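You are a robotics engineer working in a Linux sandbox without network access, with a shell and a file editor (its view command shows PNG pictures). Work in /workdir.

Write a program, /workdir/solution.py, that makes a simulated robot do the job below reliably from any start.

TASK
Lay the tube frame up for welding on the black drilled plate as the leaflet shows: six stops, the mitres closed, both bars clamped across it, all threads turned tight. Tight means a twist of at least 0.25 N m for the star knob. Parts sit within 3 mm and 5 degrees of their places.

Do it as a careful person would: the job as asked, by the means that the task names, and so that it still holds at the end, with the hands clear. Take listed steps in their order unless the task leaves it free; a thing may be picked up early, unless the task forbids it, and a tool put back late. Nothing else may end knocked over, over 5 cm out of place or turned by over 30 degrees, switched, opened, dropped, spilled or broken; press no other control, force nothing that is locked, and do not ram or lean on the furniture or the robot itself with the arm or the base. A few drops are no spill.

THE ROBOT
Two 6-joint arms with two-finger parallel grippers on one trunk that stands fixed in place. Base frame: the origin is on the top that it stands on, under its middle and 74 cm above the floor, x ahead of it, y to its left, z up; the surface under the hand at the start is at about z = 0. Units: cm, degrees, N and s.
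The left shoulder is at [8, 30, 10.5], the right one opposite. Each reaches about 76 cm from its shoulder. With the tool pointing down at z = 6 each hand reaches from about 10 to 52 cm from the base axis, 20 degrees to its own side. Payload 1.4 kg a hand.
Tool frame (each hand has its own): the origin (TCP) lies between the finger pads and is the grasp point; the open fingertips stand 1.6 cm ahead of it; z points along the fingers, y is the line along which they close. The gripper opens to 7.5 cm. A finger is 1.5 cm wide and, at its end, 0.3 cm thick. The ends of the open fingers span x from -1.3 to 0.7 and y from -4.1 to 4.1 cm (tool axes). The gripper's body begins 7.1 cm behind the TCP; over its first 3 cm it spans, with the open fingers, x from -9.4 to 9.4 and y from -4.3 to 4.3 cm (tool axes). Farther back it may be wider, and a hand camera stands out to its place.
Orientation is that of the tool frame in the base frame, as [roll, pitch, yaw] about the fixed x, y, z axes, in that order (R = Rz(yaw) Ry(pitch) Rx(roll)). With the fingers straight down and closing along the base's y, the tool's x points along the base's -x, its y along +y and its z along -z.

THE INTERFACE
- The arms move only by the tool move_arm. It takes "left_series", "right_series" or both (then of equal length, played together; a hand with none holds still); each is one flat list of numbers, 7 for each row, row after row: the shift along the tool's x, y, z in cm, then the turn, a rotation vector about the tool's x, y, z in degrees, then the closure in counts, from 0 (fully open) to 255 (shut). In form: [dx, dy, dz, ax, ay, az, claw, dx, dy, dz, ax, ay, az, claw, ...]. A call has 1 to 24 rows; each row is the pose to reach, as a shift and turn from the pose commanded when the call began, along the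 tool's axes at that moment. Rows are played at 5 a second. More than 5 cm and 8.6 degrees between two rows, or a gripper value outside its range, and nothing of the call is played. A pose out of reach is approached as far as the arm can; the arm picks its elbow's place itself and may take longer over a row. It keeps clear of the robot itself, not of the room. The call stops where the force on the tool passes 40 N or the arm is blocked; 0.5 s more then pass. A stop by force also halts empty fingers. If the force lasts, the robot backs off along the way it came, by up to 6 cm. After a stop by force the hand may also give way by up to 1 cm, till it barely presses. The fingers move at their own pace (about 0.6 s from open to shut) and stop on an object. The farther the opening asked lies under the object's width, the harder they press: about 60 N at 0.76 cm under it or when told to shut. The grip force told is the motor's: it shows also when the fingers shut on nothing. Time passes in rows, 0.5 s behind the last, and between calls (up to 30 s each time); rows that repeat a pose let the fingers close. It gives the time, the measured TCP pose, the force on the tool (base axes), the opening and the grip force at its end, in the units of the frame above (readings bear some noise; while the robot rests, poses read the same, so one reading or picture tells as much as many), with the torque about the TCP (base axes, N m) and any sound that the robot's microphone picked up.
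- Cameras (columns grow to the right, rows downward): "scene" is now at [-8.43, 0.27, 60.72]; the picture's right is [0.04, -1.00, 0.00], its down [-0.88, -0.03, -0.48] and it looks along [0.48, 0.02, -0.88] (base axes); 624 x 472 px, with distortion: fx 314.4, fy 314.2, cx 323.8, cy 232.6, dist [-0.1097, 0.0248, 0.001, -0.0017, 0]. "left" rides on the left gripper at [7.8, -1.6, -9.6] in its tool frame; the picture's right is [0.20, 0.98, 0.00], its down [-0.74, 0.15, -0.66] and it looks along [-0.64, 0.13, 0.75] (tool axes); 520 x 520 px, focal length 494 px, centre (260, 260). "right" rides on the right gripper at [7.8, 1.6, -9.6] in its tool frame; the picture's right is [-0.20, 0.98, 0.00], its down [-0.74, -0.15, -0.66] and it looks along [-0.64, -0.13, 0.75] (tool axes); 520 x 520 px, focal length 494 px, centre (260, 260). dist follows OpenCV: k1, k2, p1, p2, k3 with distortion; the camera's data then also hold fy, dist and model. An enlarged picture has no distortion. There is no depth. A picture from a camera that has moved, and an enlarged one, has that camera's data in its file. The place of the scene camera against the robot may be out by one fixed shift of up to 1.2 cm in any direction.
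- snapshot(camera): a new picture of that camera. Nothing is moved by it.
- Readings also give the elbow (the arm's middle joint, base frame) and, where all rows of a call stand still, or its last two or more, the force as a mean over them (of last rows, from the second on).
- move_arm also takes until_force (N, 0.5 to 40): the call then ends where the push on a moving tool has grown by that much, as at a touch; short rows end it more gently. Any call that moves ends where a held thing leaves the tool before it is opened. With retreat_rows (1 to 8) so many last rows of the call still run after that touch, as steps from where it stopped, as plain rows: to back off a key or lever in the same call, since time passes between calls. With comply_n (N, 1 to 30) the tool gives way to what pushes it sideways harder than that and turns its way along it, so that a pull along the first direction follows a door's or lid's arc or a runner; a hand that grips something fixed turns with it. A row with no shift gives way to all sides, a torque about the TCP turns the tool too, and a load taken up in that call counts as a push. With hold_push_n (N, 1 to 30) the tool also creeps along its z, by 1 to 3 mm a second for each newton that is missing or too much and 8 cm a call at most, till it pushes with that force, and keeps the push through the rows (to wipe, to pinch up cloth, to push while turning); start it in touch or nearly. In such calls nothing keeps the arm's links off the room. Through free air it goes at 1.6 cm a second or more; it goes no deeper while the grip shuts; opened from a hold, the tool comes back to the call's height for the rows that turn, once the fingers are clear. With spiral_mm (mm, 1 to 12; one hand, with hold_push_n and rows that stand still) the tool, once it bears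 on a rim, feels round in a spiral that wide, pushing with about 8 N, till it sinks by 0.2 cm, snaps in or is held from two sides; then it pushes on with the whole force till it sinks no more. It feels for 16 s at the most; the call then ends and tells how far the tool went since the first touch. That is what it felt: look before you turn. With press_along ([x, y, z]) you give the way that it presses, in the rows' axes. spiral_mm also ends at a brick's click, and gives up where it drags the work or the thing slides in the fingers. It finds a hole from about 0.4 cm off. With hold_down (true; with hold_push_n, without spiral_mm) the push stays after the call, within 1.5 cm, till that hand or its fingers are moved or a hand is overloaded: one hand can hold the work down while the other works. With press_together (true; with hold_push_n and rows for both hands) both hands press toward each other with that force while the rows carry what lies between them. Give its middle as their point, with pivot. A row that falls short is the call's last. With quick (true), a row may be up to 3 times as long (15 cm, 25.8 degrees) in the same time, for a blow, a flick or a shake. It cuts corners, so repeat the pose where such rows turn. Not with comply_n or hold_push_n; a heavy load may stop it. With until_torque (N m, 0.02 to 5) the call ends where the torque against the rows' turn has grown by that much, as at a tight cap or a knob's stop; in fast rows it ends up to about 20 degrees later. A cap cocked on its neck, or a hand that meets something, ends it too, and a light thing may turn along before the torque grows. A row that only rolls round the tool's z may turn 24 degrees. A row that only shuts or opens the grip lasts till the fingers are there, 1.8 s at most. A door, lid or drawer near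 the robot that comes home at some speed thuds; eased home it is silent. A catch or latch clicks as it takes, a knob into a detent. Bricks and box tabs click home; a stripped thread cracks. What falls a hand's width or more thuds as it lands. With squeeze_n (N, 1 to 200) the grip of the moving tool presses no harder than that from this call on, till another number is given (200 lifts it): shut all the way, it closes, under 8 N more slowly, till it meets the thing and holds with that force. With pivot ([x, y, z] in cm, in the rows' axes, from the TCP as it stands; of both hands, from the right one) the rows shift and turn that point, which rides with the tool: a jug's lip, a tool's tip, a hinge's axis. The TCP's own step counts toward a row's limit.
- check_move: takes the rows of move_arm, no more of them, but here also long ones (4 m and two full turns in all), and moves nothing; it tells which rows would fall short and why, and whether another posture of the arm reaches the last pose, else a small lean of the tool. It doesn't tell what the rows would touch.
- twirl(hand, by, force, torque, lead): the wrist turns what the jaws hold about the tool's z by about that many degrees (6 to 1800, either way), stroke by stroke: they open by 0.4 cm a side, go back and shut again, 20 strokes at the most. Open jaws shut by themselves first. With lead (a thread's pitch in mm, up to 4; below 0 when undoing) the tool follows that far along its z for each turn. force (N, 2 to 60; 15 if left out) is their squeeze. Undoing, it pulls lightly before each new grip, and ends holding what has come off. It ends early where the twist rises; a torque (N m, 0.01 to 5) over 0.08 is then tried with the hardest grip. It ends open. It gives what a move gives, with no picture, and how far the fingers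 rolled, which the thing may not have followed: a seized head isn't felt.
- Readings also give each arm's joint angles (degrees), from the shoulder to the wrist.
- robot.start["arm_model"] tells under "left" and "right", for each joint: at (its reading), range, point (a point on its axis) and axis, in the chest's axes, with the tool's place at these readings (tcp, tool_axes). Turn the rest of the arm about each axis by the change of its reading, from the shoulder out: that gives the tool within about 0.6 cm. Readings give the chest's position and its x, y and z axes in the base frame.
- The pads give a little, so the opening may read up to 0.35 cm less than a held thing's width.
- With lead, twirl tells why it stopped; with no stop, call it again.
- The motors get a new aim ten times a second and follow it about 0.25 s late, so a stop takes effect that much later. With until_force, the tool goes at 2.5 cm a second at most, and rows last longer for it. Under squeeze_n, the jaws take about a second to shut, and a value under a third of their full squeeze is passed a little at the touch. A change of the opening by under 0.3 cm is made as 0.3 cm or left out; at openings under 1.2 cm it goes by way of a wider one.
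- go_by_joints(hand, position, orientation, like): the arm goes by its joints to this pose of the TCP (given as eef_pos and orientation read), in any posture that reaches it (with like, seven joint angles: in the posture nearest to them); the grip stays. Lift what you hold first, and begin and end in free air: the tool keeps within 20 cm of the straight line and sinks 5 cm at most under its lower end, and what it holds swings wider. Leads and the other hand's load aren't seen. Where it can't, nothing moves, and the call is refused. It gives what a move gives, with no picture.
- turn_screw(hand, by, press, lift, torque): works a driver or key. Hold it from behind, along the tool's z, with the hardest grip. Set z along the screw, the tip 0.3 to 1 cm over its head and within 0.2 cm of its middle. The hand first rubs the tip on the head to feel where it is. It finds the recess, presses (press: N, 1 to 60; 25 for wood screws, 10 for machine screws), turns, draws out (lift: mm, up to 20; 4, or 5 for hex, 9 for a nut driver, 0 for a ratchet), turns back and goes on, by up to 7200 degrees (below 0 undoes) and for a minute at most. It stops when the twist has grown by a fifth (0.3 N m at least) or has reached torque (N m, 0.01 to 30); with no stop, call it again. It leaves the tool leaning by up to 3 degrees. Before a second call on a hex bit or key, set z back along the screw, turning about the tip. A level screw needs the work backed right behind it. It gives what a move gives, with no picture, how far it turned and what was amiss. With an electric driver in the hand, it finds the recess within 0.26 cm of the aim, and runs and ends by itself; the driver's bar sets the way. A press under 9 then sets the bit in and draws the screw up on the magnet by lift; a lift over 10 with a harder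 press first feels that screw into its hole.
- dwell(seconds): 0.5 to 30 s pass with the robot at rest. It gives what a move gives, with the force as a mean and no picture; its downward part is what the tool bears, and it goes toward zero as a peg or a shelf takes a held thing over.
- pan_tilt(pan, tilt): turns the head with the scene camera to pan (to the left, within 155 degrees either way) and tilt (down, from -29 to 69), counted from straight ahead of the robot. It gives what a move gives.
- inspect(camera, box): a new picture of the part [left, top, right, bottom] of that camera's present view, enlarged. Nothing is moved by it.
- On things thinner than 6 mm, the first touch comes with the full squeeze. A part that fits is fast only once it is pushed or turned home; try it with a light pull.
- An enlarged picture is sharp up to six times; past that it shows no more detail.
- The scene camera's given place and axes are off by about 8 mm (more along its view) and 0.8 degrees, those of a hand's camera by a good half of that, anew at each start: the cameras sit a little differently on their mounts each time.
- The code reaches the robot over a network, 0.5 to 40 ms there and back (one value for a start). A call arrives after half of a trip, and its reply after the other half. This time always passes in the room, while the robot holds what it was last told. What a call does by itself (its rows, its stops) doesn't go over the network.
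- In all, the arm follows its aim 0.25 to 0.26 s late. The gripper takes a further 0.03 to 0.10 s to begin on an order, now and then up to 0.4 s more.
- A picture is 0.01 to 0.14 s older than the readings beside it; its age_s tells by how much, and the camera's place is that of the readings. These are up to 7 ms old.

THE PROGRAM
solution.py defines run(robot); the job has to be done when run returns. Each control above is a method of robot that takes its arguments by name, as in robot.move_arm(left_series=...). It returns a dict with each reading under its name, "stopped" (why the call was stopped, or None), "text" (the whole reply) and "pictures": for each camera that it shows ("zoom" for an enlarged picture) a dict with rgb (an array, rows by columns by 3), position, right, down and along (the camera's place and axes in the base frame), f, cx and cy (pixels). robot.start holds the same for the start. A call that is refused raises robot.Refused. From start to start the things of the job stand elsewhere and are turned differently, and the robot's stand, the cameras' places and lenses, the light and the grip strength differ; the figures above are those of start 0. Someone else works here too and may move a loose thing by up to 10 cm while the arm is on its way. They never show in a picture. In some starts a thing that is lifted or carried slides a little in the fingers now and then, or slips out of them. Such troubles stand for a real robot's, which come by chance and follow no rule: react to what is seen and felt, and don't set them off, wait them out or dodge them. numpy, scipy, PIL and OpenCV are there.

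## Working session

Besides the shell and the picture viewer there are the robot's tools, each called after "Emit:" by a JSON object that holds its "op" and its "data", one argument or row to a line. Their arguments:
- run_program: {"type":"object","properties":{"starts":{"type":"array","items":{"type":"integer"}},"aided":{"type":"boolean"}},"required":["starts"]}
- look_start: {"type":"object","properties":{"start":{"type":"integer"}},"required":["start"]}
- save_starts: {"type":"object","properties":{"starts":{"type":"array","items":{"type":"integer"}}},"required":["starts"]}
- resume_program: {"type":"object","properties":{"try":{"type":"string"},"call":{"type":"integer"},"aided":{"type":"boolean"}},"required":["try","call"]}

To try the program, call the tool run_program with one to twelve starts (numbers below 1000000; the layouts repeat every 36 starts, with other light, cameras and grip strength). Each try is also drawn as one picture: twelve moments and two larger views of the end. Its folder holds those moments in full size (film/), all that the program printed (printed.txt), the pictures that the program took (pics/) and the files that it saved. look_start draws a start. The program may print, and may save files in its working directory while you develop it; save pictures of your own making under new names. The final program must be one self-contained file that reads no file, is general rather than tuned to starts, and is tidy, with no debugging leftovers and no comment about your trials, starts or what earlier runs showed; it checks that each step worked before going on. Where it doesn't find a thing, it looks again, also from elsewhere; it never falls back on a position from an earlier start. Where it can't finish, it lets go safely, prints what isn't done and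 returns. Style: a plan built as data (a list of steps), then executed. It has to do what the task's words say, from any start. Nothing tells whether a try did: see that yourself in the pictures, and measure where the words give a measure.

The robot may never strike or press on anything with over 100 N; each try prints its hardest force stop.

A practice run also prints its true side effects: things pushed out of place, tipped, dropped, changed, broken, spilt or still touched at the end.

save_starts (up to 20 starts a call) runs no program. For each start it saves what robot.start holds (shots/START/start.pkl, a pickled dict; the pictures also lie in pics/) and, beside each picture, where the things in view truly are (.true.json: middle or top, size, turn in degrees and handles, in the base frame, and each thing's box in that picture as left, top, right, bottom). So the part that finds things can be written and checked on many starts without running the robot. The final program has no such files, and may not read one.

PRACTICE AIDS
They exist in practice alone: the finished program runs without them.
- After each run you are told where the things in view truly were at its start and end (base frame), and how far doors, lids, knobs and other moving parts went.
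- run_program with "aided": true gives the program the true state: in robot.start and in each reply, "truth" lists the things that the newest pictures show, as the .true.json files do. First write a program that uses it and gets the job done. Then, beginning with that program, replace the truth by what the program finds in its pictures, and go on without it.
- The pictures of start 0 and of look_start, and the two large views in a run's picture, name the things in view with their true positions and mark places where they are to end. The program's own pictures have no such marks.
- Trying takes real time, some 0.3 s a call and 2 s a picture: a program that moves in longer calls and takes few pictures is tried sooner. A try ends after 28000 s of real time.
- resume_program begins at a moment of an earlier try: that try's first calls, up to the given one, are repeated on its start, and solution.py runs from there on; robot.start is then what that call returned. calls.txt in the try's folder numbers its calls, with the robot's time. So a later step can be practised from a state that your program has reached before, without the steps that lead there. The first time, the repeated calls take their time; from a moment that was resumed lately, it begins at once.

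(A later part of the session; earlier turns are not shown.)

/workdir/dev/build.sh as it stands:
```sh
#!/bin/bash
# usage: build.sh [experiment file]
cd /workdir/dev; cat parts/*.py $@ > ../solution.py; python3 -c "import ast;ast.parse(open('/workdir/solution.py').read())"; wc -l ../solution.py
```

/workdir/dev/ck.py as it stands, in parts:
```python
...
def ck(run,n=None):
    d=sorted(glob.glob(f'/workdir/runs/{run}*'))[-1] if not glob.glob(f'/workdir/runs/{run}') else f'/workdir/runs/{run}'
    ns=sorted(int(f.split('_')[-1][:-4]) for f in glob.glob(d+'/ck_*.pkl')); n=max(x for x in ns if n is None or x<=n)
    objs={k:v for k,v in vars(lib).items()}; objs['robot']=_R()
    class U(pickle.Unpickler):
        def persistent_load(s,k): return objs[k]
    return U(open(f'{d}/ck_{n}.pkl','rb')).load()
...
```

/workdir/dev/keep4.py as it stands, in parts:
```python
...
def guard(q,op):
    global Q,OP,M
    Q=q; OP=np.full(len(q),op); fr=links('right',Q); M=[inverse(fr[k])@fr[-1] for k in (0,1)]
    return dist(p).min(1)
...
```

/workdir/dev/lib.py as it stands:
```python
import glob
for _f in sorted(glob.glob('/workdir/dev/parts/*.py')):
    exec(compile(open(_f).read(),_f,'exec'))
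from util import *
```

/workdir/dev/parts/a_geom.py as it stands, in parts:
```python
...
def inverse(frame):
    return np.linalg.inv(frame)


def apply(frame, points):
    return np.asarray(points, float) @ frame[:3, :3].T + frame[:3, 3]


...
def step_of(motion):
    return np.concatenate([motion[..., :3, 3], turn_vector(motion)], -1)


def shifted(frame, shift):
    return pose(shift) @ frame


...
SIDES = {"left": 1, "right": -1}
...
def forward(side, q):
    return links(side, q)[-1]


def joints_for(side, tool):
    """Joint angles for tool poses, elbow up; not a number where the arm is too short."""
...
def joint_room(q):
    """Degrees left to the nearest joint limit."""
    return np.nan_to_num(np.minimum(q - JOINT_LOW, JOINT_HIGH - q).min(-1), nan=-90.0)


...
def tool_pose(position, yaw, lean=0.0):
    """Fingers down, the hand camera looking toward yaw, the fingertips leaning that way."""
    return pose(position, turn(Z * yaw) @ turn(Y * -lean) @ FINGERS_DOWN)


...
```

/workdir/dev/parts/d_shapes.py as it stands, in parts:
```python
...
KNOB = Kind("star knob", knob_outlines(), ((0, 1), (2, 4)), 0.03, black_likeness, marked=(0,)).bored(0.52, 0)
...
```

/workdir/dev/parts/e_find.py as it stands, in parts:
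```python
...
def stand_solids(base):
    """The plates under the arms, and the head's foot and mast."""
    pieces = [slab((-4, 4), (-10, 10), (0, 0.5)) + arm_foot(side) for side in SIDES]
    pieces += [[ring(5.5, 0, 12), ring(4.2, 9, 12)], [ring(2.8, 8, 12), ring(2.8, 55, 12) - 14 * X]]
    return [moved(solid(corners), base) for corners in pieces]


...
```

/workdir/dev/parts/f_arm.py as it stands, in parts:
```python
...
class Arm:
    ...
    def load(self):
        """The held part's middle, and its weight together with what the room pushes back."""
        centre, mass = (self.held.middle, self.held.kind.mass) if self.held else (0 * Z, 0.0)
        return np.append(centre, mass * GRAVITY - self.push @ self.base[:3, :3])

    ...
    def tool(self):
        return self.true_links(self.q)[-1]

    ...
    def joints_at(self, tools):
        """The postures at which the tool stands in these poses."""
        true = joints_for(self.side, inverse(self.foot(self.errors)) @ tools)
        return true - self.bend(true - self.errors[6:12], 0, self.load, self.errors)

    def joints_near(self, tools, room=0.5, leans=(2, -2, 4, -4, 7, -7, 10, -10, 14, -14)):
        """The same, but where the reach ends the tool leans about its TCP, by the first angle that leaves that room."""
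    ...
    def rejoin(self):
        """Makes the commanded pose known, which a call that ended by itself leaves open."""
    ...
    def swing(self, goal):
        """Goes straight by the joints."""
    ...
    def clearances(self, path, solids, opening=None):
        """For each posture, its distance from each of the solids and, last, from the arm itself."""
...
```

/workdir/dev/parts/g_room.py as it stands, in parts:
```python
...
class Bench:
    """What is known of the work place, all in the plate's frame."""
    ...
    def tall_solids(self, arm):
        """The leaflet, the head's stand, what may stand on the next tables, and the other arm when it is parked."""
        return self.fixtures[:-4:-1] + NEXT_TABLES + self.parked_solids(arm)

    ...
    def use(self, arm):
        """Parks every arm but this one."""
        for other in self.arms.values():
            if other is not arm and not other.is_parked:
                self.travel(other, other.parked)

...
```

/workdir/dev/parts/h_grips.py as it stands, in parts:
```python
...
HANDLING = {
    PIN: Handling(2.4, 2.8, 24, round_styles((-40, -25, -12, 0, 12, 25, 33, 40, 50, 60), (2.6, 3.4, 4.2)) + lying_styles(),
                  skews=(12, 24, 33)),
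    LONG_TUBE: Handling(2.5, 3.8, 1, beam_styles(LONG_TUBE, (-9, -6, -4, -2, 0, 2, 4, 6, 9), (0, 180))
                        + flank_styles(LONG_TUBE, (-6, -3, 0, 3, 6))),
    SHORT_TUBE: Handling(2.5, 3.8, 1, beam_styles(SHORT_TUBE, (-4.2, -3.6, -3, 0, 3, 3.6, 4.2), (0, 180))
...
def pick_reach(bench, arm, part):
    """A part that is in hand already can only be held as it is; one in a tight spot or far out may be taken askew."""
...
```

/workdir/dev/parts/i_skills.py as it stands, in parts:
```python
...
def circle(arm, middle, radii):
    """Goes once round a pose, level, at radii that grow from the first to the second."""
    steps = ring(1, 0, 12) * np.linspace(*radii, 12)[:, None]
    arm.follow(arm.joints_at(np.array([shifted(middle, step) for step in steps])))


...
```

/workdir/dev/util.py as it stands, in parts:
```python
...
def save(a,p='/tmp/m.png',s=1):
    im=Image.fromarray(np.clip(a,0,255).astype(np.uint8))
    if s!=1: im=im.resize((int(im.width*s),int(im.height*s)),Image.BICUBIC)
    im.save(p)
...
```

```bash
cd /workdir/dev; sed -n 286,312p parts/f_arm.py; grep -n "def joint_room" -A12 parts/a_geom.py; grep -n "JOINT_LOW\|JOINT_HIGH\|LINK_SLABS" parts/[a-d]*.py; sed -n 738,760p ../runs/050_start230/calls.txt | cut -c1-200; cat > /tmp/a2.py <<'E'
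import sys; sys.path.insert(0,'/workdir/dev')
from ck import *
b=ck('050_start230',675); b.failures=[]
p=[p for p in b.loose if p.kind is KNOB][0]; print(apply(inverse(b.base),p.middle))
for arm in b.arms.values():
    r=pick_reach(b,arm,p); print(arm.side,r.cost[:14].round(1))
    for s in np.flatnonzero(np.isfinite(r.cost))[:14]: print('  ',s,arm.joints_at(r.tool[s]).round(), arm.clearances(arm.joints_at(r.tool[s:s+1]),b.tall_solids(arm)).round(1))
    h=HANDLING[KNOB]; tools=p.frame@h.spins@h.grips[:14,None]
    print(joint_room(arm.joints_at(tools)).max(1).round(1))
E
OMP_NUM_THREADS=1 python3 /tmp/a2.py
python3 - <<'E'
import glob,json,numpy as np
P=[];seen=set()
for f in glob.glob('/workdir/shots/*/pics/000_scene.true.json'):
    s=int(f.split('/')[3])
    if s%36 in seen: continue
    seen.add(s%36)
    d=json.load(open(f)); d=d if isinstance(d,list) else d.get('things',d)
    for t in d:
        c=t.get('centre') or t.get('top')
        if c and not any(k in t['name'] for k in('leaf','plate','block')): P.append((s%36,t['name'][:6],*c[:2]))
print(len(seen),max(abs(p[3]) for p in P),min(p[2] for p in P),max(p[2] for p in P))
print([p for p in P if p[2]<14 and abs(p[3])<24])
E
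```

```text
        frames, balls = links(self.side, path), HAND_BALLS * (1, SIDES[self.side], 1, 1)
        if self.held:
            balls = np.vstack([balls, np.insert(apply(self.held.frame, self.held.kind.skin), 3, 1.0, 1)])
        hand = carried(frames[-1], balls[:, :3])[:, :, None]
        return np.min([(np.linalg.norm(hand - carried(frame, own[:, :3])[:, None], axis=3) - balls[:, 3:] - own[:, 3]).min((1, 2))
                       for frame, own in zip(frames, LINK_BALLS)], 0)

    def clearances(self, path, solids, opening=None):
        """For each posture, its distance from each of the solids and, last, from the arm itself."""
        if len(path) > 60:
            return in_batches(lambda postures: self.clearances(postures, solids, opening), path, 60)
        frames = self.true_links(path)
        skin = hand_skin(round(opening or self.opening, 1), 1.2)
        if self.held:
            skin = np.vstack([skin, apply(self.held.frame, self.held.kind.skin)])
        points = np.concatenate([carried(frames[-1], skin)] + [carried(frames[k], LINK_SKINS[k]) for k in (1, 2, 3)], 1)
        return np.stack([distance_to([planes], points).min(1) for planes in solids] + [self.own_room(path) - 1.0], 1)

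    def find_way(self, goal, solids, margin, count):
        """Postures that lead to the goal, if so many random ones yield a way; at either end the margin may narrow."""
        ends = np.array([self.q, goal])
        room, tools = self.clearances(ends, solids), forward(self.side, ends)

        def free(path):
            steps = step_of(inverse(tools)[:, None] @ forward(self.side, path))
            away = np.linalg.norm(steps[..., :3], axis=2) + 0.1 * np.linalg.norm(steps[..., 3:], axis=2)
            needed = np.minimum(margin, (room[:, None] - 0.3 + 0.12 * away[..., None]).min(0))
260:def joint_room(q):
261-    """Degrees left to the nearest joint limit."""
262-    return np.nan_to_num(np.minimum(q - JOINT_LOW, JOINT_HIGH - q).min(-1), nan=-90.0)
263-
264-
265-def torques_of(frames, link, centre, force):
266-    """Torques (N m) that a force on a point of one link puts on the joints."""
267-    point = (frames[link][..., :3, :3] @ np.asarray(centre, float)[..., None])[..., 0] + frames[link][..., :3, 3]
268-    return np.stack([(np.cross(point - frame[..., :3, 3], force) * frame[..., :3, axis]).sum(-1) * (k <= link) / 100
269-                     for k, (frame, axis) in enumerate(zip(frames, JOINT_AXES))], -1)
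270-
271-
272-def joint_loads(side, q, load):
parts/a_geom.py:212:JOINT_LOW = np.array([-148.0, -88.0, 20.0, -88.0, -88.0, -118.0])
parts/a_geom.py:213:JOINT_HIGH = np.array([148.0, 118.0, 175.0, 88.0, 88.0, 118.0])
parts/a_geom.py:216:LINK_SLABS = [slab((-4, 5), (-4, 4), (0, 13.5)),
parts/a_geom.py:262:    return np.nan_to_num(np.minimum(q - JOINT_LOW, JOINT_HIGH - q).min(-1), nan=-90.0)
738 1249.4 s move_arm
739 1249.4 s snapshot
740 1249.6 s check_move
741 1250.5 s move_arm
742 1253.5 s move_arm
743 1253.5 s snapshot
744 1255.5 s move_arm
745 1256.2 s move_arm
746 1256.9 s move_arm
747 1257.8 s move_arm
748 1258.5 s move_arm
749 1259.3 s move_arm
750 1260.2 s move_arm
751 1262.4 s go_by_joints
752 1263.1 s move_arm
753 1263.8 s go_by_joints
754 1264.7 s move_arm
755 1265.4 s move_arm
756 1266.1 s go_by_joints
757 1266.8 s move_arm
758 1267.8 s move_arm
759 1269.8 s go_by_joints
760 1270.5 s move_arm
[  6.931 -17.5     1.389]
left [ inf  4.8 25.6  4.6  inf  5.4 13.8  7.5  8.4  8.   5.8  5.2  4.4  3.8]
   1 [-74.  47.  67.  67. -25.  88.] [[33.1  6.4  6.4 49.7 53.8 44.2 44.2 44.2 45.3 35.3  3.2  4.7 22.7 42.7 22.5]]
   2 [ -96.   37.   80.   57.   11. -115.] [[40.7  0.6  3.7 50.6 52.8 37.4 37.4 35.4 36.4 28.5  2.9  3.2 16.1 35.2 23.7]]
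   3 [-78.  46.  64.  70. -12.  92.] [[34.9  5.8  6.3 48.9 54.  42.9 42.9 42.9 42.6 34.   3.3  4.1 20.4 41.7 22. ]]
   5 [-82.  46.  60.  73.  -0.  96.] [[36.4  5.1  6.5 48.2 54.5 42.5 42.5 40.1 39.6 33.6  2.6  3.  18.4 38.9 21.3]]
   6 [-87.  46.  60.  61.  -1.  -3.] [[40.5  4.5  3.1 46.  55.  38.6 38.6 37.7 36.9 30.1 -0.5  1.  19.  36.1 16.7]]
   7 [-88.  48.  55.  77. -12. -92.] [[36.4  3.7  6.6 47.4 55.5 38.7 38.7 36.7 35.8 29.8  2.4  2.4 17.5 35.  20.7]]
   8 [-87.  33.  85.  37.  -2.  -3.] [[40.5  2.9  1.3 49.7 52.1 40.3 40.3 39.2 39.6 31.4  0.7  1.3 20.4 38.5 21.4]]
   9 [-91.  43.  64.  65.  24.  74.] [[40.1  3.6  6.4 47.9 54.5 37.5 37.5 36.4 35.4 28.8  2.3  1.9 16.9 34.4 23.2]]
   10 [-85.  28.  95.  25. -11. -17.] [[38.   4.7  3.6 50.5 50.8 42.1 42.1 41.3 41.9 33.5  1.5  2.5 22.7 39.1 23.1]]
   11 [-85.  27.  94.  26. -11. -17.] [[38.4  4.9  3.7 50.5 50.6 41.9 41.9 41.1 41.6 33.   1.4  2.8 22.4 39.  22.9]]
   12 [-84.  24. 104.  13. -14. -16.] [[37.2  4.4  3.4 51.6 49.8 43.4 43.4 43.1 43.1 34.7  2.2  3.4 23.3 39.7 23.2]]
   13 [-84.  23. 103.  15. -14. -16.] [[37.5  4.4  3.5 51.6 49.6 43.1 43.1 42.5 42.9 34.2  2.2  3.4 23.1 39.5 23.1]]
   14 [-83.  21. 111.   3. -16. -16.] [[36.5  4.3  3.2 52.6 49.1 44.8 44.8 44.7 44.1 35.9  3.   3.9 24.1 40.2 23.1]]
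   15 [-83.  20. 112.   4. -16. -16.] [[36.6  4.5  3.3 53.2 48.7 44.7 44.7 44.6 44.1 35.9  3.4  4.1 24.3 40.2 22.6]]
[22.7 22.7 20.1 18.8 16.4 14.8 27.4 25.7 51.4 49.8 63.1 61.5 64.  64. ]
right [ 8.   3.8 10.6  4.8 16.3  5.2 11.8  7.8 14.6 12.4 16.4 14.2 17.3 15.3]
   0 [ 71.   9. 129.  67.   4. -13.] [[34.4  5.1  5.  43.2 74.6 52.8 52.8 50.7 47.4 43.9 17.9 17.2 35.5 43.8  2.1]]
   1 [ 65.   6. 130.  68.   8. -20.] [[32.8  6.2  5.1 42.1 76.4 55.4 55.4 52.9 48.7 47.  21.6 17.5 36.8 44.6  3.4]]
   2 [ 68.  -7. 137.  60.   4. -25.] [[34.5  6.1  5.  37.9 78.3 55.  55.  52.8 48.6 46.2 20.7 19.4 37.9 45.3  2.3]]
   3 [ 68.  -7. 136.  62.   4. -25.] [[34.8  6.3  5.1 37.4 78.3 54.6 54.6 52.8 48.5 46.3 20.7 19.4 37.9 45.1  2.4]]
   4 [ 75. -18. 143.  55.  -0. -18.] [[36.8  5.3  5.  32.8 79.1 53.  53.  51.4 48.3 44.2 20.7 21.  36.8 45.4  0. ]]
   5 [ 72. -20. 142.  57.  -0. -30.] [[36.2  6.3  5.2 31.9 79.8 54.1 54.1 51.9 48.4 45.8 21.2 21.5 37.8 45.6  2.2]]
   6 [ 78. -32. 149.  52.  -7. -36.] [[37.5  6.6  5.2 26.9 81.9 52.9 52.9 51.4 49.1 44.2 23.2 23.9 37.4 47.7  1.4]]
   7 [ 78. -33. 147.  55.  -7. -36.] [[37.8  6.8  5.3 26.7 81.9 53.  53.  51.1 48.5 44.6 23.2 24.  37.1 47.7  1.3]]
   8 [ 90. -45. 154.  51. -18. -45.] [[39.3  5.2  5.4 22.8 84.9 51.9 51.9 50.3 49.2 43.1 26.3 27.1 36.4 48.8  0.5]]
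   9 [ 90. -45. 152.  53. -18. -45.] [[39.7  5.1  5.5 22.7 84.9 51.4 51.4 50.  48.6 42.5 26.3 27.1 36.2 48.2  0.3]]
   10 [100. -51. 157.  52. -27. -54.] [[40.1  6.5  5.3 20.5 85.7 51.  51.  50.1 49.7 42.4 27.4 28.5 35.1 49.3 -0. ]]
   11 [100. -51. 155.  54. -27. -53.] [[40.5  6.4  5.4 20.4 85.7 50.7 50.7 49.5 49.1 41.8 27.4 28.5 34.9 48.7 -0.1]]
   12 [111. -54. 159.  55. -37. -63.] [[40.1  7.1  5.6 20.  86.5 50.9 50.9 49.8 50.2 42.  28.5 29.6 36.3 49.9 -0.4]]
   13 [111. -54. 157.  56. -37. -63.] [[40.4  7.   5.7 20.  86.5 50.3 50.3 49.7 49.6 41.9 28.5 29.5 36.3 49.3 -0.3]]
[27.9 26.5 29.4 27.1 32.7 31.2 27.  28.4 25.1 26.4 24.7 24.5 20.3 22. ]
18 83.1 5.4 65.6
[(9, 'stop p', 12.7, -0.5), (2, 'stop p', 7.0, -7.5), (2, 'stop p', 13.0, -19.9), (6, 'stop p', 13.5, -18.1), (6, 'short ', 11.5, 9.0), (14, 'star k', 8.2, -17.0), (7, 'star k', 5.9, -14.1), (0, 'stop p', 10.0, 5.7), (0, 'orange', 8.0, -14.3), (10, 'stop p', 13.0, -15.8), (4, 'stop p', 12.3, -12.2), (4, 'star k', 13.4, -2.8), (1, 'orange', 12.6, -13.4)]
```

```bash
cd /workdir/dev; python3 - <<'E'
import glob,json,numpy as np
for f in glob.glob('/workdir/shots/*/pics/000_scene.true.json'):
    s=int(f.split('/')[3])
    d=json.load(open(f)); d=d if isinstance(d,list) else d.get('things',d)
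    o=[(t['name'][:8],t.get('centre')) for t in d if t.get('centre') and abs(t['centre'][1])>66]
    if o: print(s,o,[t.get('centre') or t.get('top') for t in d if 'plate' in t['name']])
E
cat > expG.py <<'E'

def _run(robot):
    bench=Bench(robot); bench.use(None)
    out=[]
    for side in ('left',):
        arm=bench.arms[side]; sign=SIDES[side]; rng=np.random.default_rng(1)
        arm.base=np.eye(4); arm.other.base=np.eye(4)
        solids=stand_solids(np.eye(4))[2:]+arm.other.solids()
        home=joints_for(side,tool_pose((26,8*sign,22),-40*sign,10))
        arm.swing(np.array([0,20,70,60,0,0.])); arm.swing(home)
        n=0
        while n<420:
            tool=tool_pose((rng.uniform(2,17),sign*rng.uniform(-24,12),rng.uniform(1.5,12)),rng.uniform(0,360),rng.choice([-12,0,0,0,12,25,40]))
            way=np.array([shifted(tool,np.array(d)) for d in ((10,2*sign,8),(3,0,4),(0,0,0))])
            q=arm.joints_near(way)
            if not (joint_room(q)>1).all(): continue
            c=arm.clearances(q,solids)
            if not 0<c[2].min()<7.5 or c[0].min()<5: continue
            if arm.aim is None: arm.rejoin()
            rows=np.column_stack([step_of(inverse(arm.aim)@forward(side,q)),np.zeros(3)])
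            try: t=robot.check_move(**{side+'_series':rows.ravel().tolist()})['text']
            except robot.Refused as e: t='refused '+str(e)
            out.append((side,q,c,t)); n+=1
    pickle.dump((out,arm.other.q),open('guard.pkl','wb'))
def run(robot): _run(robot)
E
./build.sh harness.py expG.py
```

```text
11 [('orange c', [21.4, -77.6, 0.7])] []
13 [('stop pin', [27.0, -66.9, 2.7]), ('stop pin', [39.5, -68.2, 2.7]), ('orange c', [18.1, -83.1, 0.7]), ('star kno', [49.7, -70.7, 1.5])] []
15 [('short mi', [42.1, 66.1, 1.3]), ('short mi', [26.6, 66.5, 1.3])] []
12 [('stop pin', [20.9, -70.0, 2.7]), ('orange c', [34.2, -70.5, 0.7]), ('yellow s', [30.5, 67.5, 1.7])] []
2989 ../solution.py
```

Emit:
{"op": "run_program", "data": {
  "starts": [230],
  "aided": true
}}

```text
start 230: the program crashed; ended at 0 s after 12 calls; force stops 0; side effects: none; picture: runs/051_start230/film.png
truly, at the start (base frame, cm): stop pin middle [17.1, 0.7, 2.7], turned -62.0 degrees; stop pin middle [50.9, -25.8, 2.7], turned 20.0 degrees; stop pin middle [22.8, -18.7, 2.7], turned -149.0 degrees; stop pin middle [38.0, -44.6, 2.7], turned 173.0 degrees; stop pin middle [56.5, -21.7, 2.7], turned -89.0 degrees; long mitred tube middle [27.8, 23.7, 1.3], turned -171.0 degrees; long mitred tube middle [29.2, 31.1, 1.3], turned -175.0 degrees; short mitred tube middle [25.1, 41.4, 1.3], turned 151.0 degrees; short mitred tube middle [39.5, 52.1, 1.3], turned 1.0 degrees; orange clamp bar middle [30.6, -35.5, 0.7], turned -89.0 degrees; orange clamp bar middle [26.4, -40.0, 0.7], turned -92.0 degrees; star knob middle [8.2, -17.0, 1.5], turned -65.0 degrees; star knob middle [45.2, -22.2, 1.5], turned -67.0 degrees; frame leaflet middle [63.9, 4.0, 13.3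], turned -86.0 degrees
truly, at the end (base frame, cm): stop pin middle [17.1, 0.7, 2.7], turned -62.0 degrees; stop pin middle [50.9, -25.8, 2.7], turned 20.0 degrees; stop pin middle [22.8, -18.7, 2.7], turned -149.0 degrees; stop pin middle [38.0, -44.6, 2.7], turned 173.0 degrees; stop pin middle [56.5, -21.7, 2.7], turned -89.0 degrees; long mitred tube middle [27.8, 23.7, 1.3], turned -171.0 degrees; long mitred tube middle [29.2, 31.1, 1.3], turned -175.0 degrees; short mitred tube middle [25.1, 41.4, 1.3], turned 151.0 degrees; short mitred tube middle [39.5, 52.1, 1.3], turned 1.0 degrees; orange clamp bar middle [30.6, -35.5, 0.7], turned -89.0 degrees; orange clamp bar middle [26.4, -40.0, 0.7], turned -92.0 degrees; star knob middle [8.2, -17.0, 1.5], turned -65.0 degrees; star knob middle [45.2, -22.2, 1.5], turned -67.0 degrees; frame leaflet middle [63.9, 4.0, 13.3], turned -86.0 degrees
Traceback (most recent call last):
  File "solution.py", line 2989, in run
    def run(robot): _run(robot)
                    ~~~~^^^^^^^
  File "solution.py", line 2967, in _run
    bench=Bench(robot); bench.use(None)
  File "solution.py", line 1520, in __init__
    self.take_stock(view)
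    ~~~~~~~~~~~~~~~^^^^^^
  File "solution.py", line 2963, in _stock2
    if t: trace('truth',[(x['name'][:6],*x['centre'],x['yaw'],x.get('tilt')) for x in t if 'leaf' not in x['name']])
                                                                                      ^
TypeError: 'function' object is not iterable
```

```bash
cd /workdir/dev; sed -i 's/^def run(robot): _run(robot)/def run(robot): _run(Proxy(robot))/' expG.py; ./build.sh harness.py expG.py
```

```text
2989 ../solution.py
```

Emit:
{"op": "run_program", "data": {
  "starts": [230],
  "aided": true
}}

```text
start 230: the program ran to its end; ended at 74 s after 444 calls; force stops 0; side effects: none; picture: runs/052_start230/film.png
truly, at the start (base frame, cm): stop pin middle [17.1, 0.7, 2.7], turned -62.0 degrees; stop pin middle [50.9, -25.8, 2.7], turned 20.0 degrees; stop pin middle [22.8, -18.7, 2.7], turned -149.0 degrees; stop pin middle [38.0, -44.6, 2.7], turned 173.0 degrees; stop pin middle [56.5, -21.7, 2.7], turned -89.0 degrees; long mitred tube middle [27.8, 23.7, 1.3], turned -171.0 degrees; long mitred tube middle [29.2, 31.1, 1.3], turned -175.0 degrees; short mitred tube middle [25.1, 41.4, 1.3], turned 151.0 degrees; short mitred tube middle [39.5, 52.1, 1.3], turned 1.0 degrees; orange clamp bar middle [30.6, -35.5, 0.7], turned -89.0 degrees; orange clamp bar middle [26.4, -40.0, 0.7], turned -92.0 degrees; star knob middle [8.2, -17.0, 1.5], turned -65.0 degrees; star knob middle [45.2, -22.2, 1.5], turned -67.0 degrees; frame leaflet middle [63.9, 4.0, 13.3], turned -86.0 degrees
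truly, at the end (base frame, cm): stop pin middle [17.1, 0.7, 2.7], turned -62.0 degrees; stop pin middle [50.9, -25.8, 2.7], turned 20.0 degrees; stop pin middle [22.8, -18.7, 2.7], turned -149.0 degrees; stop pin middle [38.0, -44.6, 2.7], turned 173.0 degrees; stop pin middle [56.5, -21.7, 2.7], turned -89.0 degrees; stop pin middle [27.6, -48.9, 2.7], turned -64.0 degrees; long mitred tube middle [27.8, 23.7, 1.3], turned -171.0 degrees; long mitred tube middle [29.2, 31.1, 1.3], turned -175.0 degrees; short mitred tube middle [25.1, 41.4, 1.3], turned 151.0 degrees; short mitred tube middle [39.5, 52.1, 1.3], turned 1.0 degrees; orange clamp bar middle [30.6, -35.5, 0.7], turned -89.0 degrees; orange clamp bar middle [26.4, -40.0, 0.7], turned -92.0 degrees; star knob middle [8.2, -17.0, 1.5], turned -65.0 degrees; star knob middle [45.2, -22.2, 1.5], turned -67.0 degrees; frame leaflet middle [63.9, 4.0, 13.3], turned -86.0 degrees
```

```bash
cd /workdir/runs/050_start249; awk '/STEP 5/{f=1} /STEP 10/{f=0} f' trace.txt | grep -v "holes\|refind\|miss \|TEXT check\|grip \|ends" | cut -c1-200
```

```text
[231] STEP 5 lay the long tubes 489.40 422.40
[231] carry long tube left 0 9.36 [ 2.97 30.96 -0.02] [-7.45  0.    4.5 ] [  3.  13. 112.  44.  -1.  -4.] [-56.  19.  92.  58.  -7. -35.] 5.30
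[234] sized long t m0.74 s0.93 c0.89 v0.65 0.75 (np.float64(0.76), 0.86, np.float64(0.52)) (np.float64(0.82), 0.94, np.float64(0.29))
[238] sized long t m0.79 s0.98 c0.90 v0.66 0.75 (np.float64(0.76), 0.86, np.float64(0.5)) (np.float64(0.82), 0.95, np.float64(0.29))
[245] load long t m0.00 s0.89 c0.00 v0.00 #41 [ 0.39  0.02 -0.05 -0.06 -0.11  0.05]
[249] load long t m0.00 s0.97 c0.00 v0.00 #44 [-0.02  0.03  0.07  0.54 -0.27  0.01]
[249] aim [ 0.16 -0.18 -0.1 ] [-0.04 -0.1   0.    0.28  0.04  0.  ]
[253] load long t m0.00 s0.97 c0.00 v0.00 #47 [-0.    0.02  0.05  0.54 -0.22 -0.01]
[253] aim [-0.12 -0.09 -0.12] [ 0.16 -0.15  0.05  0.26 -0.02 -0.34]
[254] enter [0.06 0.03 0.13] [1.6, -2.7, -2.3]
[258] load long t m0.00 s1.00 c0.00 v0.00 #50 [-0.01 -0.01  0.01 -0.27 -0.1  -0.47]
[258] settle [ 0.22  0.2  -0.06  0.68 -0.49  0.22]
[262] load long t m0.00 s1.00 c0.00 v0.00 #53 [ 0.02 -0.   -0.01 -0.18 -0.11 -0.05]
[262] settle [-0.15  0.12 -0.04  0.78 -0.41 -0.08]
[266] load long t m0.00 s1.00 c0.00 v0.00 #56 [-0.08 -0.03 -0.04 -0.19 -0.06 -0.29]
[266] settle [ 0.13  0.08 -0.01  0.88 -0.19  0.05]
[270] load long t m0.00 s0.97 c0.00 v0.00 #59 [ 0.04  0.01  0.03 -0.14 -0.35  0.13]
[270] settle [-0.09  0.06 -0.07  0.81 -0.46 -0.1 ]
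[274] load long t m0.00 s0.97 c0.00 v0.00 #62 [-0.03  0.02  0.07 -0.15 -0.45  0.15]
[274] settle [-0.06  0.08 -0.07  0.8  -0.36 -0.18]
[278] load long t m0.00 s0.97 c0.00 v0.00 #65 [ 0.06 -0.   -0.01 -0.11 -0.21  0.11]
[278] settle [-0.05  0.06 -0.08  1.1  -0.56 -0.16]
[284] measure long t m0.81 s0.98 c0.99 v0.38 #66 #67 #68 [-0.01 -0.11 -0.06  0.04 -0.06  0.06]
[284] carry long tube left None 19.12 [ 2.69 24.58 -0.02] [-25.53  47.97   0.  ] [ -7.  22. 103.  54.  -1.   4.] [ 96. -14. 141.  51.   0.  83.] 5.30
[288] sized long t m0.75 s0.95 c0.88 v0.60 0.75 (np.float64(0.73), 0.86, np.float64(0.5)) (np.float64(0.72), 0.94, np.float64(0.29))
[292] sized long t m0.69 s0.94 c0.90 v0.66 0.58 (np.float64(0.73), 0.87, np.float64(0.33)) (np.float64(0.84), 0.95, np.float64(0.29))
[299] load long t m0.00 s0.78 c0.00 v0.00 #73 [ 0.33  0.09  0.17  1.4   0.72 -0.03]
[303] carry long tube left 1 10.10 [-25.53  47.97   0.  ] [ 7.45 -0.    4.5 ] [ 87. -16. 139.  54. -20. -88.] [-38.  38.  65.  63. -17. -52.] 5.30
[307] sized long t m0.79 s1.00 c0.97 v0.59 0.75 (np.float64(0.83), 0.94, np.float64(0.33)) (np.float64(0.84), 0.94, np.float64(0.53))
[311] sized long t m0.79 s0.99 c0.96 v0.62 0.75 (np.float64(0.82), 0.94, np.float64(0.25)) (np.float64(0.77), 0.93, np.float64(0.52))
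[318] load long t m0.00 s0.90 c0.00 v0.00 #78 [ 0.47  0.03 -0.21  0.08 -0.82  0.72]
[322] load long t m0.00 s0.97 c0.00 v0.00 #81 [-0.09 -0.   -0.06 -0.01  0.36 -0.1 ]
[322] aim [ 0.05 -0.02 -0.11] [ 0.14 -0.23  0.02  0.1  -0.11  0.03]
[323] enter [-0.    0.05  0.12] [0.2, -0.8, -3.6]
[327] load long t m0.00 s0.90 c0.00 v0.00 #84 [ 0.05  0.01 -0.05 -0.01 -0.15 -0.14]
[327] settle [0.03 0.06 0.04 0.18 0.18 0.31]
[333] measure long t m0.83 s0.99 c0.98 v0.43 #85 #86 #87 [ 0.02 -0.06 -0.05 -0.04  0.11  0.47]
[333] STEP 6 true up the long tubes 607.60 422.40
[333] STEP 7 lay the short tubes 607.60 422.40
[333] carry short tube left 1 12.10 [12.48 47.6  -0.02] [ 0.   12.45  4.5 ] [27. 41. 70. 66. 20. 84.] [-29.  11. 104.  46.   9.  26.] 5.30
[337] sized short  m0.75 s1.00 c0.92 v0.46 0.75 (np.float64(0.48), 0.6, np.float64(0.46)) (np.float64(1.0), 0.95, np.float64(0.75))
[341] sized short  m0.78 s0.99 c0.96 v0.59 0.75 (np.float64(0.43), 0.85, np.float64(0.25)) (np.float64(0.88), 0.95, np.float64(0.75))
[344] sized short  m0.77 s0.98 c0.95 v0.59 0.75 (np.float64(0.44), 0.82, np.float64(0.25)) (np.float64(0.98), 0.96, np.float64(0.75))
[349] load short  m0.00 s0.98 c0.00 v0.00 #92 [ 0.04  0.02 -0.01 -0.07 -4.4  -0.07]
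[352] load short  m0.00 s0.98 c0.00 v0.00 #94 [ 0.63 -0.   -0.18 -0.02  0.51 -0.01]
[352] aim [-0.73 -0.18 -0.14] [ 0.23 -0.01 -0.11  0.17 -0.19 -0.04]
[355] load short  m0.00 s1.00 c0.00 v0.00 #96 [-0.7  -0.02 -0.08 -0.01 -2.14  0.15]
[355] aim [0.68 0.07 0.18] [ 0.08  0.05 -0.23  0.22  0.04  0.14]
[358] load short  m0.00 s0.90 c0.00 v0.00 #98 [ 0.03 -0.01 -0.   -0.03  0.46  0.2 ]
[358] aim [0.06 0.05 0.04] [ 0.11 -0.02 -0.01  0.11 -0.01  0.09]
[359] enter [ 0.24 -0.14  0.07] [3.6, -1.8, -1.2]
[360] push 0.00 [ 0.29 -0.04  0.08] [ 0.41 -0.64 -0.33]
[361] push 0.30 [ 0.26 -0.1   0.03] [ 0.15 -0.72 -0.16]
[362] push 0.60 [ 0.23 -0.11 -0.04] [ 0.19 -0.52 -0.17]
[363] level [-0.27  0.15  0.6 ] [ 0.47 -0.57  0.22] [1.0, -0.4, -0.2]
[364] down [-0.01  0.02  0.1 ] [-3.0, 1.2, 0.1]
[366] load short  m0.00 s1.00 c0.00 v0.00 #100 [ 0.2   0.03  0.07 -0.05  1.39 -0.24]
[367] work [-0.08  0.21] [0. 0.]
[368] work [-0.07  0.03] [-0.03  0.15]
[369] work [-0.06  0.06] [-0.06  0.18]
[370] work [ 0.1  -0.02] [-0.08  0.23]
[371] work [ 0.05 -0.12] [-0.04  0.22]
[372] work [ 0.07 -0.01] [-0.02  0.11]
[373] work [ 0.08 -0.08] [0.01 0.1 ]
[378] measure short  m0.59 s0.99 c0.99 v0.32 #101 #102 [-0.04  0.22 -0.01  0.01 -0.01  0.27]
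[378] carry short tube left None 23.04 [-6.67 38.09 -0.01] [-28.3   11.96   0.  ] [ 21.   5. 122.  52.  -0. -10.] [-76. -18. 142.  55.  -1.  75.] 5.30
[381] sized short  m0.76 s0.92 c0.85 v0.73 0.75 (np.float64(0.94), 0.84, np.float64(0.75)) (np.float64(0.42), 0.5, np.float64(0.25))
[385] sized short  m0.82 s0.98 c0.86 v0.80 0.75 (np.float64(0.97), 0.86, np.float64(0.75)) (np.float64(0.54), 0.58, np.float64(0.45))
[391] load short  m0.00 s0.95 c0.00 v0.00 #106 [ 0.05  0.06  0.01  0.32 -0.63  0.19]
[395] carry short tube right 0 13.34 [-28.3   11.96   0.  ] [  0.   -12.45   4.5 ] [ 86.  37.  75.  69. -22. -85.] [ 32.  17.  97.  52. -12. -29.] 5.30
[404] sized short  m0.76 s1.00 c0.79 v0.51 0.75 (np.float64(1.0), 0.8, np.float64(0.75)) (np.float64(0.57), 0.55, np.float64(0.5))
[408] sized short  m0.61 s0.78 c0.83 v0.59 0.75 (np.float64(0.97), 0.84, np.float64(0.75)) (np.float64(0.53), 0.64, np.float64(0.5))
[414] load short  m0.00 s0.98 c0.00 v0.00 #110 [ 0.21 -0.03 -0.26 -0.46  0.16  0.43]
[417] load short  m0.00 s0.98 c0.00 v0.00 #112 [ 0.03  0.02 -0.05  0.19 -0.42 -0.33]
[417] aim [-0.15  0.03 -0.2 ] [-0.06 -0.17 -0.09 -0.11  0.01 -0.02]
[418] enter [0.35 0.1  0.16] [2.3, 1.0, -2.0]
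[419] push 0.00 [0.31 0.03 0.23] [-0.39 -0.74  0.38]
[420] push 0.30 [0.3  0.06 0.23] [-0.26 -0.84  0.23]
[421] push 0.60 [0.27 0.04 0.09] [-0.03 -0.58  0.17]
[422] level [-0.21 -0.21  0.77] [-0.54 -0.94 -0.13] [1.1, 2.8, 0.0]
[423] down [ 0.01 -0.04 -0.11] [-2.7, -1.6, -1.9]
[425] load short  m0.00 s0.82 c0.00 v0.00 #114 [ 0.87  0.   -0.9  -0.02  6.51  0.56]
[426] work [0.91 0.08] [0. 0.]
[427] work [0.75 0.21] [0.15 0.07]
[428] work [0.74 0.17] [0.3  0.22]
[429] work [0.7  0.15] [0.45 0.37]
[430] work [0.63 0.16] [0.6 0.5]
[431] work [0.58 0.2 ] [0.75 0.65]
[432] work [0.54 0.16] [0.9 0.8]
[437] measure short  m0.40 s0.82 c0.99 v0.29 #115 #116 [-0.28 -0.02 -0.02  0.03  0.03 -0.38]
[437] STEP 8 close the mitres 707.80 767.10
[443] head short  m0.62 s0.98 c0.99 v0.43 #117 [ 0.17 -0.02 -0.01  0.03  0.   -0.37]
[443] mitres 0 0.41 0.12 [ 0.29 -0.03] [0.06 0.23]
[448] sized short  m0.57 s1.00 c0.99 v0.24 0.50 (np.float64(1.0), 0.99, np.float64(0.5)) (np.float64(0.48), 0.95, np.float64(0.38))
[452] sized short  m0.60 s1.00 c0.99 v0.34 0.50 (np.float64(1.0), 0.99, np.float64(0.5)) (np.float64(0.91), 0.99, np.float64(0.67))
[455] load short  m0.00 s0.97 c0.00 v0.00 #121 [-0.03 -0.03 -0.06  0.03 -0.23  0.04]
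[456] work [0.08 0.2 ] [0. 0.]
[457] work [-0.11 -0.02] [0.03 0.15]
[458] work [0.02 0.01] [-0.01  0.13]
[463] measure short  m0.56 s0.98 c0.99 v0.25 #122 #123 [-0.05  0.18 -0.02  0.01  0.02 -0.36]
[469] head short  m0.41 s0.52 c0.99 v0.61 #124 [ 0.41  0.08  0.    0.    0.   -0.18]
[469] mitres 1 0.08 0.05 [0.13 0.08] [0.11 0.2 ]
[472] head short  m0.64 s0.99 c0.99 v0.47 #125 [-0.05  0.18 -0.01  0.03  0.   -0.32]
[472] mitres 0 0.04 0.25 [-0.07  0.18] [0.05 0.24]
[477] sized short  m0.60 s1.00 c0.99 v0.32 0.50 (np.float64(1.0), 0.95, np.float64(0.5)) (np.float64(0.46), 0.86, np.float64(0.38))
[481] sized short  m0.61 s1.00 c0.99 v0.36 0.50 (np.float64(1.0), 0.96, np.float64(0.5)) (np.float64(0.59), 0.97, np.float64(0.42))
[484] load short  m0.00 s0.78 c0.00 v0.00 #129 [ 0.02 -0.06  0.05  0.25  1.11  0.69]
[485] work [0.14 0.04] [0. 0.]
[486] work [0.08 0.03] [0.06 0.03]
[487] work [0.08 0.05] [0.09 0.06]
[488] work [0.06 0.05] [0.12 0.11]
[489] work [0.07 0.02] [0.14 0.15]
[490] work [ 0.07 -0.02] [0.17 0.17]
[491] work [ 0.05 -0.05] [0.2  0.15]
[496] measure short  m0.60 s0.98 c0.99 v0.36 #130 #131 [-0.03  0.22 -0.02  0.02  0.02  0.52]
[502] head short  m0.77 s0.99 c0.97 v0.55 #132 [ 0.14 -0.09  0.   -0.02  0.01  1.53]
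[502] mitres 1 0.06 0.06 [-0.11 -0.1 ] [-0.11  0.01]
[502] STEP 9 check the frame 707.80 873.60
[503] head stop p m0.86 s0.92 c0.97 v0.73 #133 [-0.06  0.02  0.08 -0.19 -0.34  0.  ]
[504] head stop p m0.85 s0.92 c0.98 v0.67 #134 [-0.01  0.02  0.06  0.29 -0.51  0.  ]
[505] head stop p m0.85 s0.90 c0.97 v0.74 #135 [-0.04 -0.03  0.08  0.13 -0.51  0.  ]
[506] head stop p m0.81 s0.90 c0.94 v0.57 #136 [-0.01  0.01  0.07 -0.08 -0.2   0.  ]
[507] head stop p m0.82 s0.93 c0.93 v0.55 #137 [-0.02  0.03  0.08 -0.34 -0.65  0.  ]
[508] head stop p m0.83 s0.92 c0.97 v0.61 #138 [-0.04  0.04  0.09  0.13 -0.41  0.  ]
[510] head long t m0.57 s0.97 c0.99 v0.30 #139 #140 [-0.07 -0.19  0.    0.03  0.   -0.01]
[512] head long t m0.56 s1.00 c1.00 v0.23 #141 #142 [ 0.47 -0.03  0.   -0.01 -0.01 -0.22]
[513] head short  m0.63 s1.00 c0.97 v0.42 #143 [-0.11 -0.09  0.   -0.    0.    1.53]
[514] head short  m0.64 s0.99 c0.99 v0.47 #144 [-0.1   0.23 -0.01  0.04  0.    0.62]
```

```bash
cd /workdir/dev; cat > /tmp/a3.py <<'E'
import sys; sys.path.insert(0,'/workdir/dev')
from ck import *
import re,collections
out,oq=pickle.load(open('/workdir/runs/052_start230/guard.pkl','rb'))
print(collections.Counter(re.sub(r'[\d.]+','N',t)[:150] for _,_,_,t in out).most_common(8))
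C=np.array([c[2] for _,_,c,t in out]); bad=np.array(['body' in t for *_,t in out]); ok=np.array(['every' in t for *_,t in out])
print(C.shape,bad.sum(),ok.sum())
# columns: 0 foot,1 mast, rest other arm
oth=C[:,2:-1].min(1); 
for name,x,rest in (('foot',C[:,0],np.minimum(oth,99)),('mast',C[:,1],oth),('other',oth,C[:,:2].min(1))):
    print(name,[(lo,int((bad&(rest>6)&(x>=lo)&(x<lo+1)).sum()),int((ok&(rest>6)&(x>=lo)&(x<lo+1)).sum())) for lo in range(0,10)])
T=np.array([forward('left',q[2]) for _,q,_,_ in out])
im=np.full((800,600,3),255,np.uint8)
for t,b_,o in zip(T,bad,ok):
    cv2.circle(im,(int(t[0,3]*20+100),int(400-t[1,3]*12)),4,(255,0,0) if b_ else (0,160,0) if o else (0,0,255),-1)
save(im)
E
OMP_NUM_THREADS=1 python3 /tmp/a3.py
cd /workdir/runs; for d in 04[0-8]_start*; do if grep -q " TRUE " $d/trace.txt 2>/dev/null; then echo $d $(awk '/STEP 9/{f=1;s=""} /STEP 10/{f=0} f&&/head (long|short)/{n=split($0,a,"["); split(a[n],b," "); s=s" "b[1]","b[2]} END{print s}' $d/trace.txt) "|" $(grep " TRUE " $d/trace.txt | sed 's/ z[0-9.]*//g; s/ y[-0-9.]*//g' | cut -d' ' -f3-14); fi; done
```

```text
[('every row is in reach', 399), ("left hand would fall short: row N (row N: the arm would meet the robot's body; short by N cm and N degrees; no clear posture reaches the last pose fro", 12), ('left hand would fall short: row N (row N: joint N at its end (N is at the shoulder); short by N cm and N degrees; another posture of the arm reaches t', 8), ("left hand would fall short: row N, N (row N: the arm would meet the robot's body; short by N cm and N degrees; no clear posture reaches the last pose ", 1)]
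(420, 12) 13 399
foot [(0, 0, 25), (1, 0, 31), (2, 0, 32), (3, 0, 44), (4, 0, 32), (5, 0, 71), (6, 0, 12), (7, 0, 17), (8, 0, 4), (9, 0, 2)]
mast [(0, 0, 18), (1, 0, 31), (2, 0, 34), (3, 0, 31), (4, 0, 33), (5, 0, 97), (6, 0, 17), (7, 0, 9), (8, 0, 0), (9, 0, 0)]
other [(0, 0, 0), (1, 0, 0), (2, 0, 0), (3, 0, 1), (4, 0, 1), (5, 0, 0), (6, 0, 1), (7, 0, 1), (8, 0, 2), (9, 0, 2)]
041_start16 -0.09,-0.17 0.13,-0.1 0.03,0. 0.1,0.17 | lo -0.10,-0.15 | lo 0.10,-0.15 | sh 0.00,0.15 | sh -0.00,0.05 |
041_start17 -0.16,-0.16 0.08,-0.11 -0.15,0.06 -0.1,0.27 | lo -0.10,-0.15 | lo 0.10,-0.15 | sh 0.00,0.25 | sh -0.00,0.05 |
041_start28 -0.04,-0.18 0.01,-0.08 -0.04,0.19 0.03,0.11 | lo -0.00,-0.15 | lo 0.00,-0.15 | sh -0.10,0.15 | sh -0.00,0.15 |
041_start3 0.09,-0.14 -0.17,-0.19 0.17,0.09 -0.12,0.29 | lo -0.10,-0.15 | lo 0.10,-0.15 | sh 0.00,0.25 | sh -0.00,0.15 |
041_start31 -0.02,-0.18 -0.07,-0.11 0.02,0.15 0.18,0.07 | lo -0.00,-0.15 | lo 0.00,-0.15 | sh 0.00,0.15 | sh 0.10,0.05 |
043_start11 0.03,-0.1 -0.18,-0.16 -0.06,0.1 -0.01,0.25 | lo -0.10,-0.15 | lo 0.10,-0.15 | sh 0.00,0.25 | sh -0.00,0.15 |
043_start12 0.,-0.16 0.13,-0.17 0.16,0.16 -0.16,0.19 | lo 0.10,-0.15 | lo 0.10,-0.15 | sh 0.10,0.15 | sh 0.10,0.15 |
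043_start13 0.12,-0.17 0.1,-0.13 -0.03,0.13 0.28,0.22 | lo -0.00,-0.15 | lo 0.20,-0.15 | sh -0.10,0.15 | sh 0.10,0.15 |
043_start14 | lo -22.70,0.75!! | lo 22.70,14.15!! | sh -9.40,52.85!! | sh 9.40,-27.95!! |
043_start17 -0.07,-0.16 0.03,-0.08 -0.03,0.12 0.08,0.16 | lo -0.00,-0.15 | lo 0.10,-0.15 | sh -0.10,0.15 | sh 0.10,0.15 |
043_start20 0.06,-0.19 0.01,-0.12 0.21,0.05 -0.18,0.15 | lo -0.00,-0.15 | lo 0.20,-0.15 | sh -0.10,0.15 | sh 0.10,0.05 |
043_start22 0.01,-0.16 0.07,-0.13 0.11,0.16 -0.13,0.16 | lo 0.10,-0.15 | lo 0.10,-0.15 | sh 0.00,0.15 | sh 0.10,0.15 |
043_start23 0.25,-0.1 -0.04,-0.17 -0.14,0.12 -0.01,0.21 | lo 0.10,-0.15 | lo -0.10,-0.15 | sh 0.00,0.15 | sh -0.00,0.25 |
043_start24 0.06,-0.11 -0.02,-0.2 0.07,0.12 0.08,0.18 | lo -0.00,-0.15 | lo 0.10,-0.15 | sh 0.00,0.15 | sh -0.00,0.15 |
044_start108 -0.09,-0.17 -0.,-0.12 -0.11,0.18 -0.12,0.16 | lo -0.00,-0.15 | lo 0.00,-0.15 | sh -0.10,0.15 | sh -0.10,0.15 |
044_start109 0.04,-0.18 -0.06,-0.11 0.08,0.05 0.14,0.19 | lo -0.00,-0.15 | lo -0.10,-0.15 | sh -0.10,0.05 | sh -0.00,0.15 |
044_start110 | lo -22.50,10.15!! | lo 22.50,4.75!! | sh -3.10,48.85!! | sh 3.10,-23.95!! |
044_start112 0.03,-0.1 -0.06,-0.19 -0.21,0.23 0.1,-0.03 | lo -0.10,-0.15 | lo 0.00,-0.15 | sh -0.10,0.25 | sh 0.10,-0.05 |
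044_start113 -0.06,-0.18 0.05,-0.12 -0.07,0.15 0.01,0.16 | lo -0.00,-0.15 | lo 0.10,-0.15 | sh 0.10,0.15 | sh -0.00,0.15 |
044_start114 0.05,-0.18 0.01,-0.1 0.02,0.17 -0.05,0.19 | lo -0.00,-0.15 | lo 0.00,-0.15 | sh 0.00,0.15 | sh -0.00,0.15 |
044_start116 -0.08,-0.18 0.01,-0.09 0.11,0.07 -0.03,0.24 | lo -0.10,-0.15 | lo 0.00,-0.15 | sh -0.10,0.25 | sh 0.10,0.05 |
044_start117 -0.02,-0.17 -0.05,-0.15 -0.02,0.16 0.06,0.18 | lo -0.00,-0.15 | lo 0.00,-0.15 | sh 0.00,0.15 | sh -0.00,0.15 |
044_start118 0.03,-0.1 -0.07,-0.18 -0.15,0.14 0.03,0.19 | lo -0.00,-0.15 | lo 0.00,-0.15 | sh 0.00,0.15 | sh -0.00,0.15 |
044_start14 -0.02,-0.1 -0.01,-0.18 -0.14,0.17 -0.01,0.15 | lo -0.10,-0.15 | lo -0.10,-0.15 | sh -0.10,0.15 | sh -0.00,0.15 |
044_start23 -0.06,-0.13 0.02,-0.15 -0.14,0.16 -0.19,0.2 | lo -0.10,-0.15 | lo -0.10,-0.15 | sh -0.10,0.15 | sh -0.20,0.15 |
```

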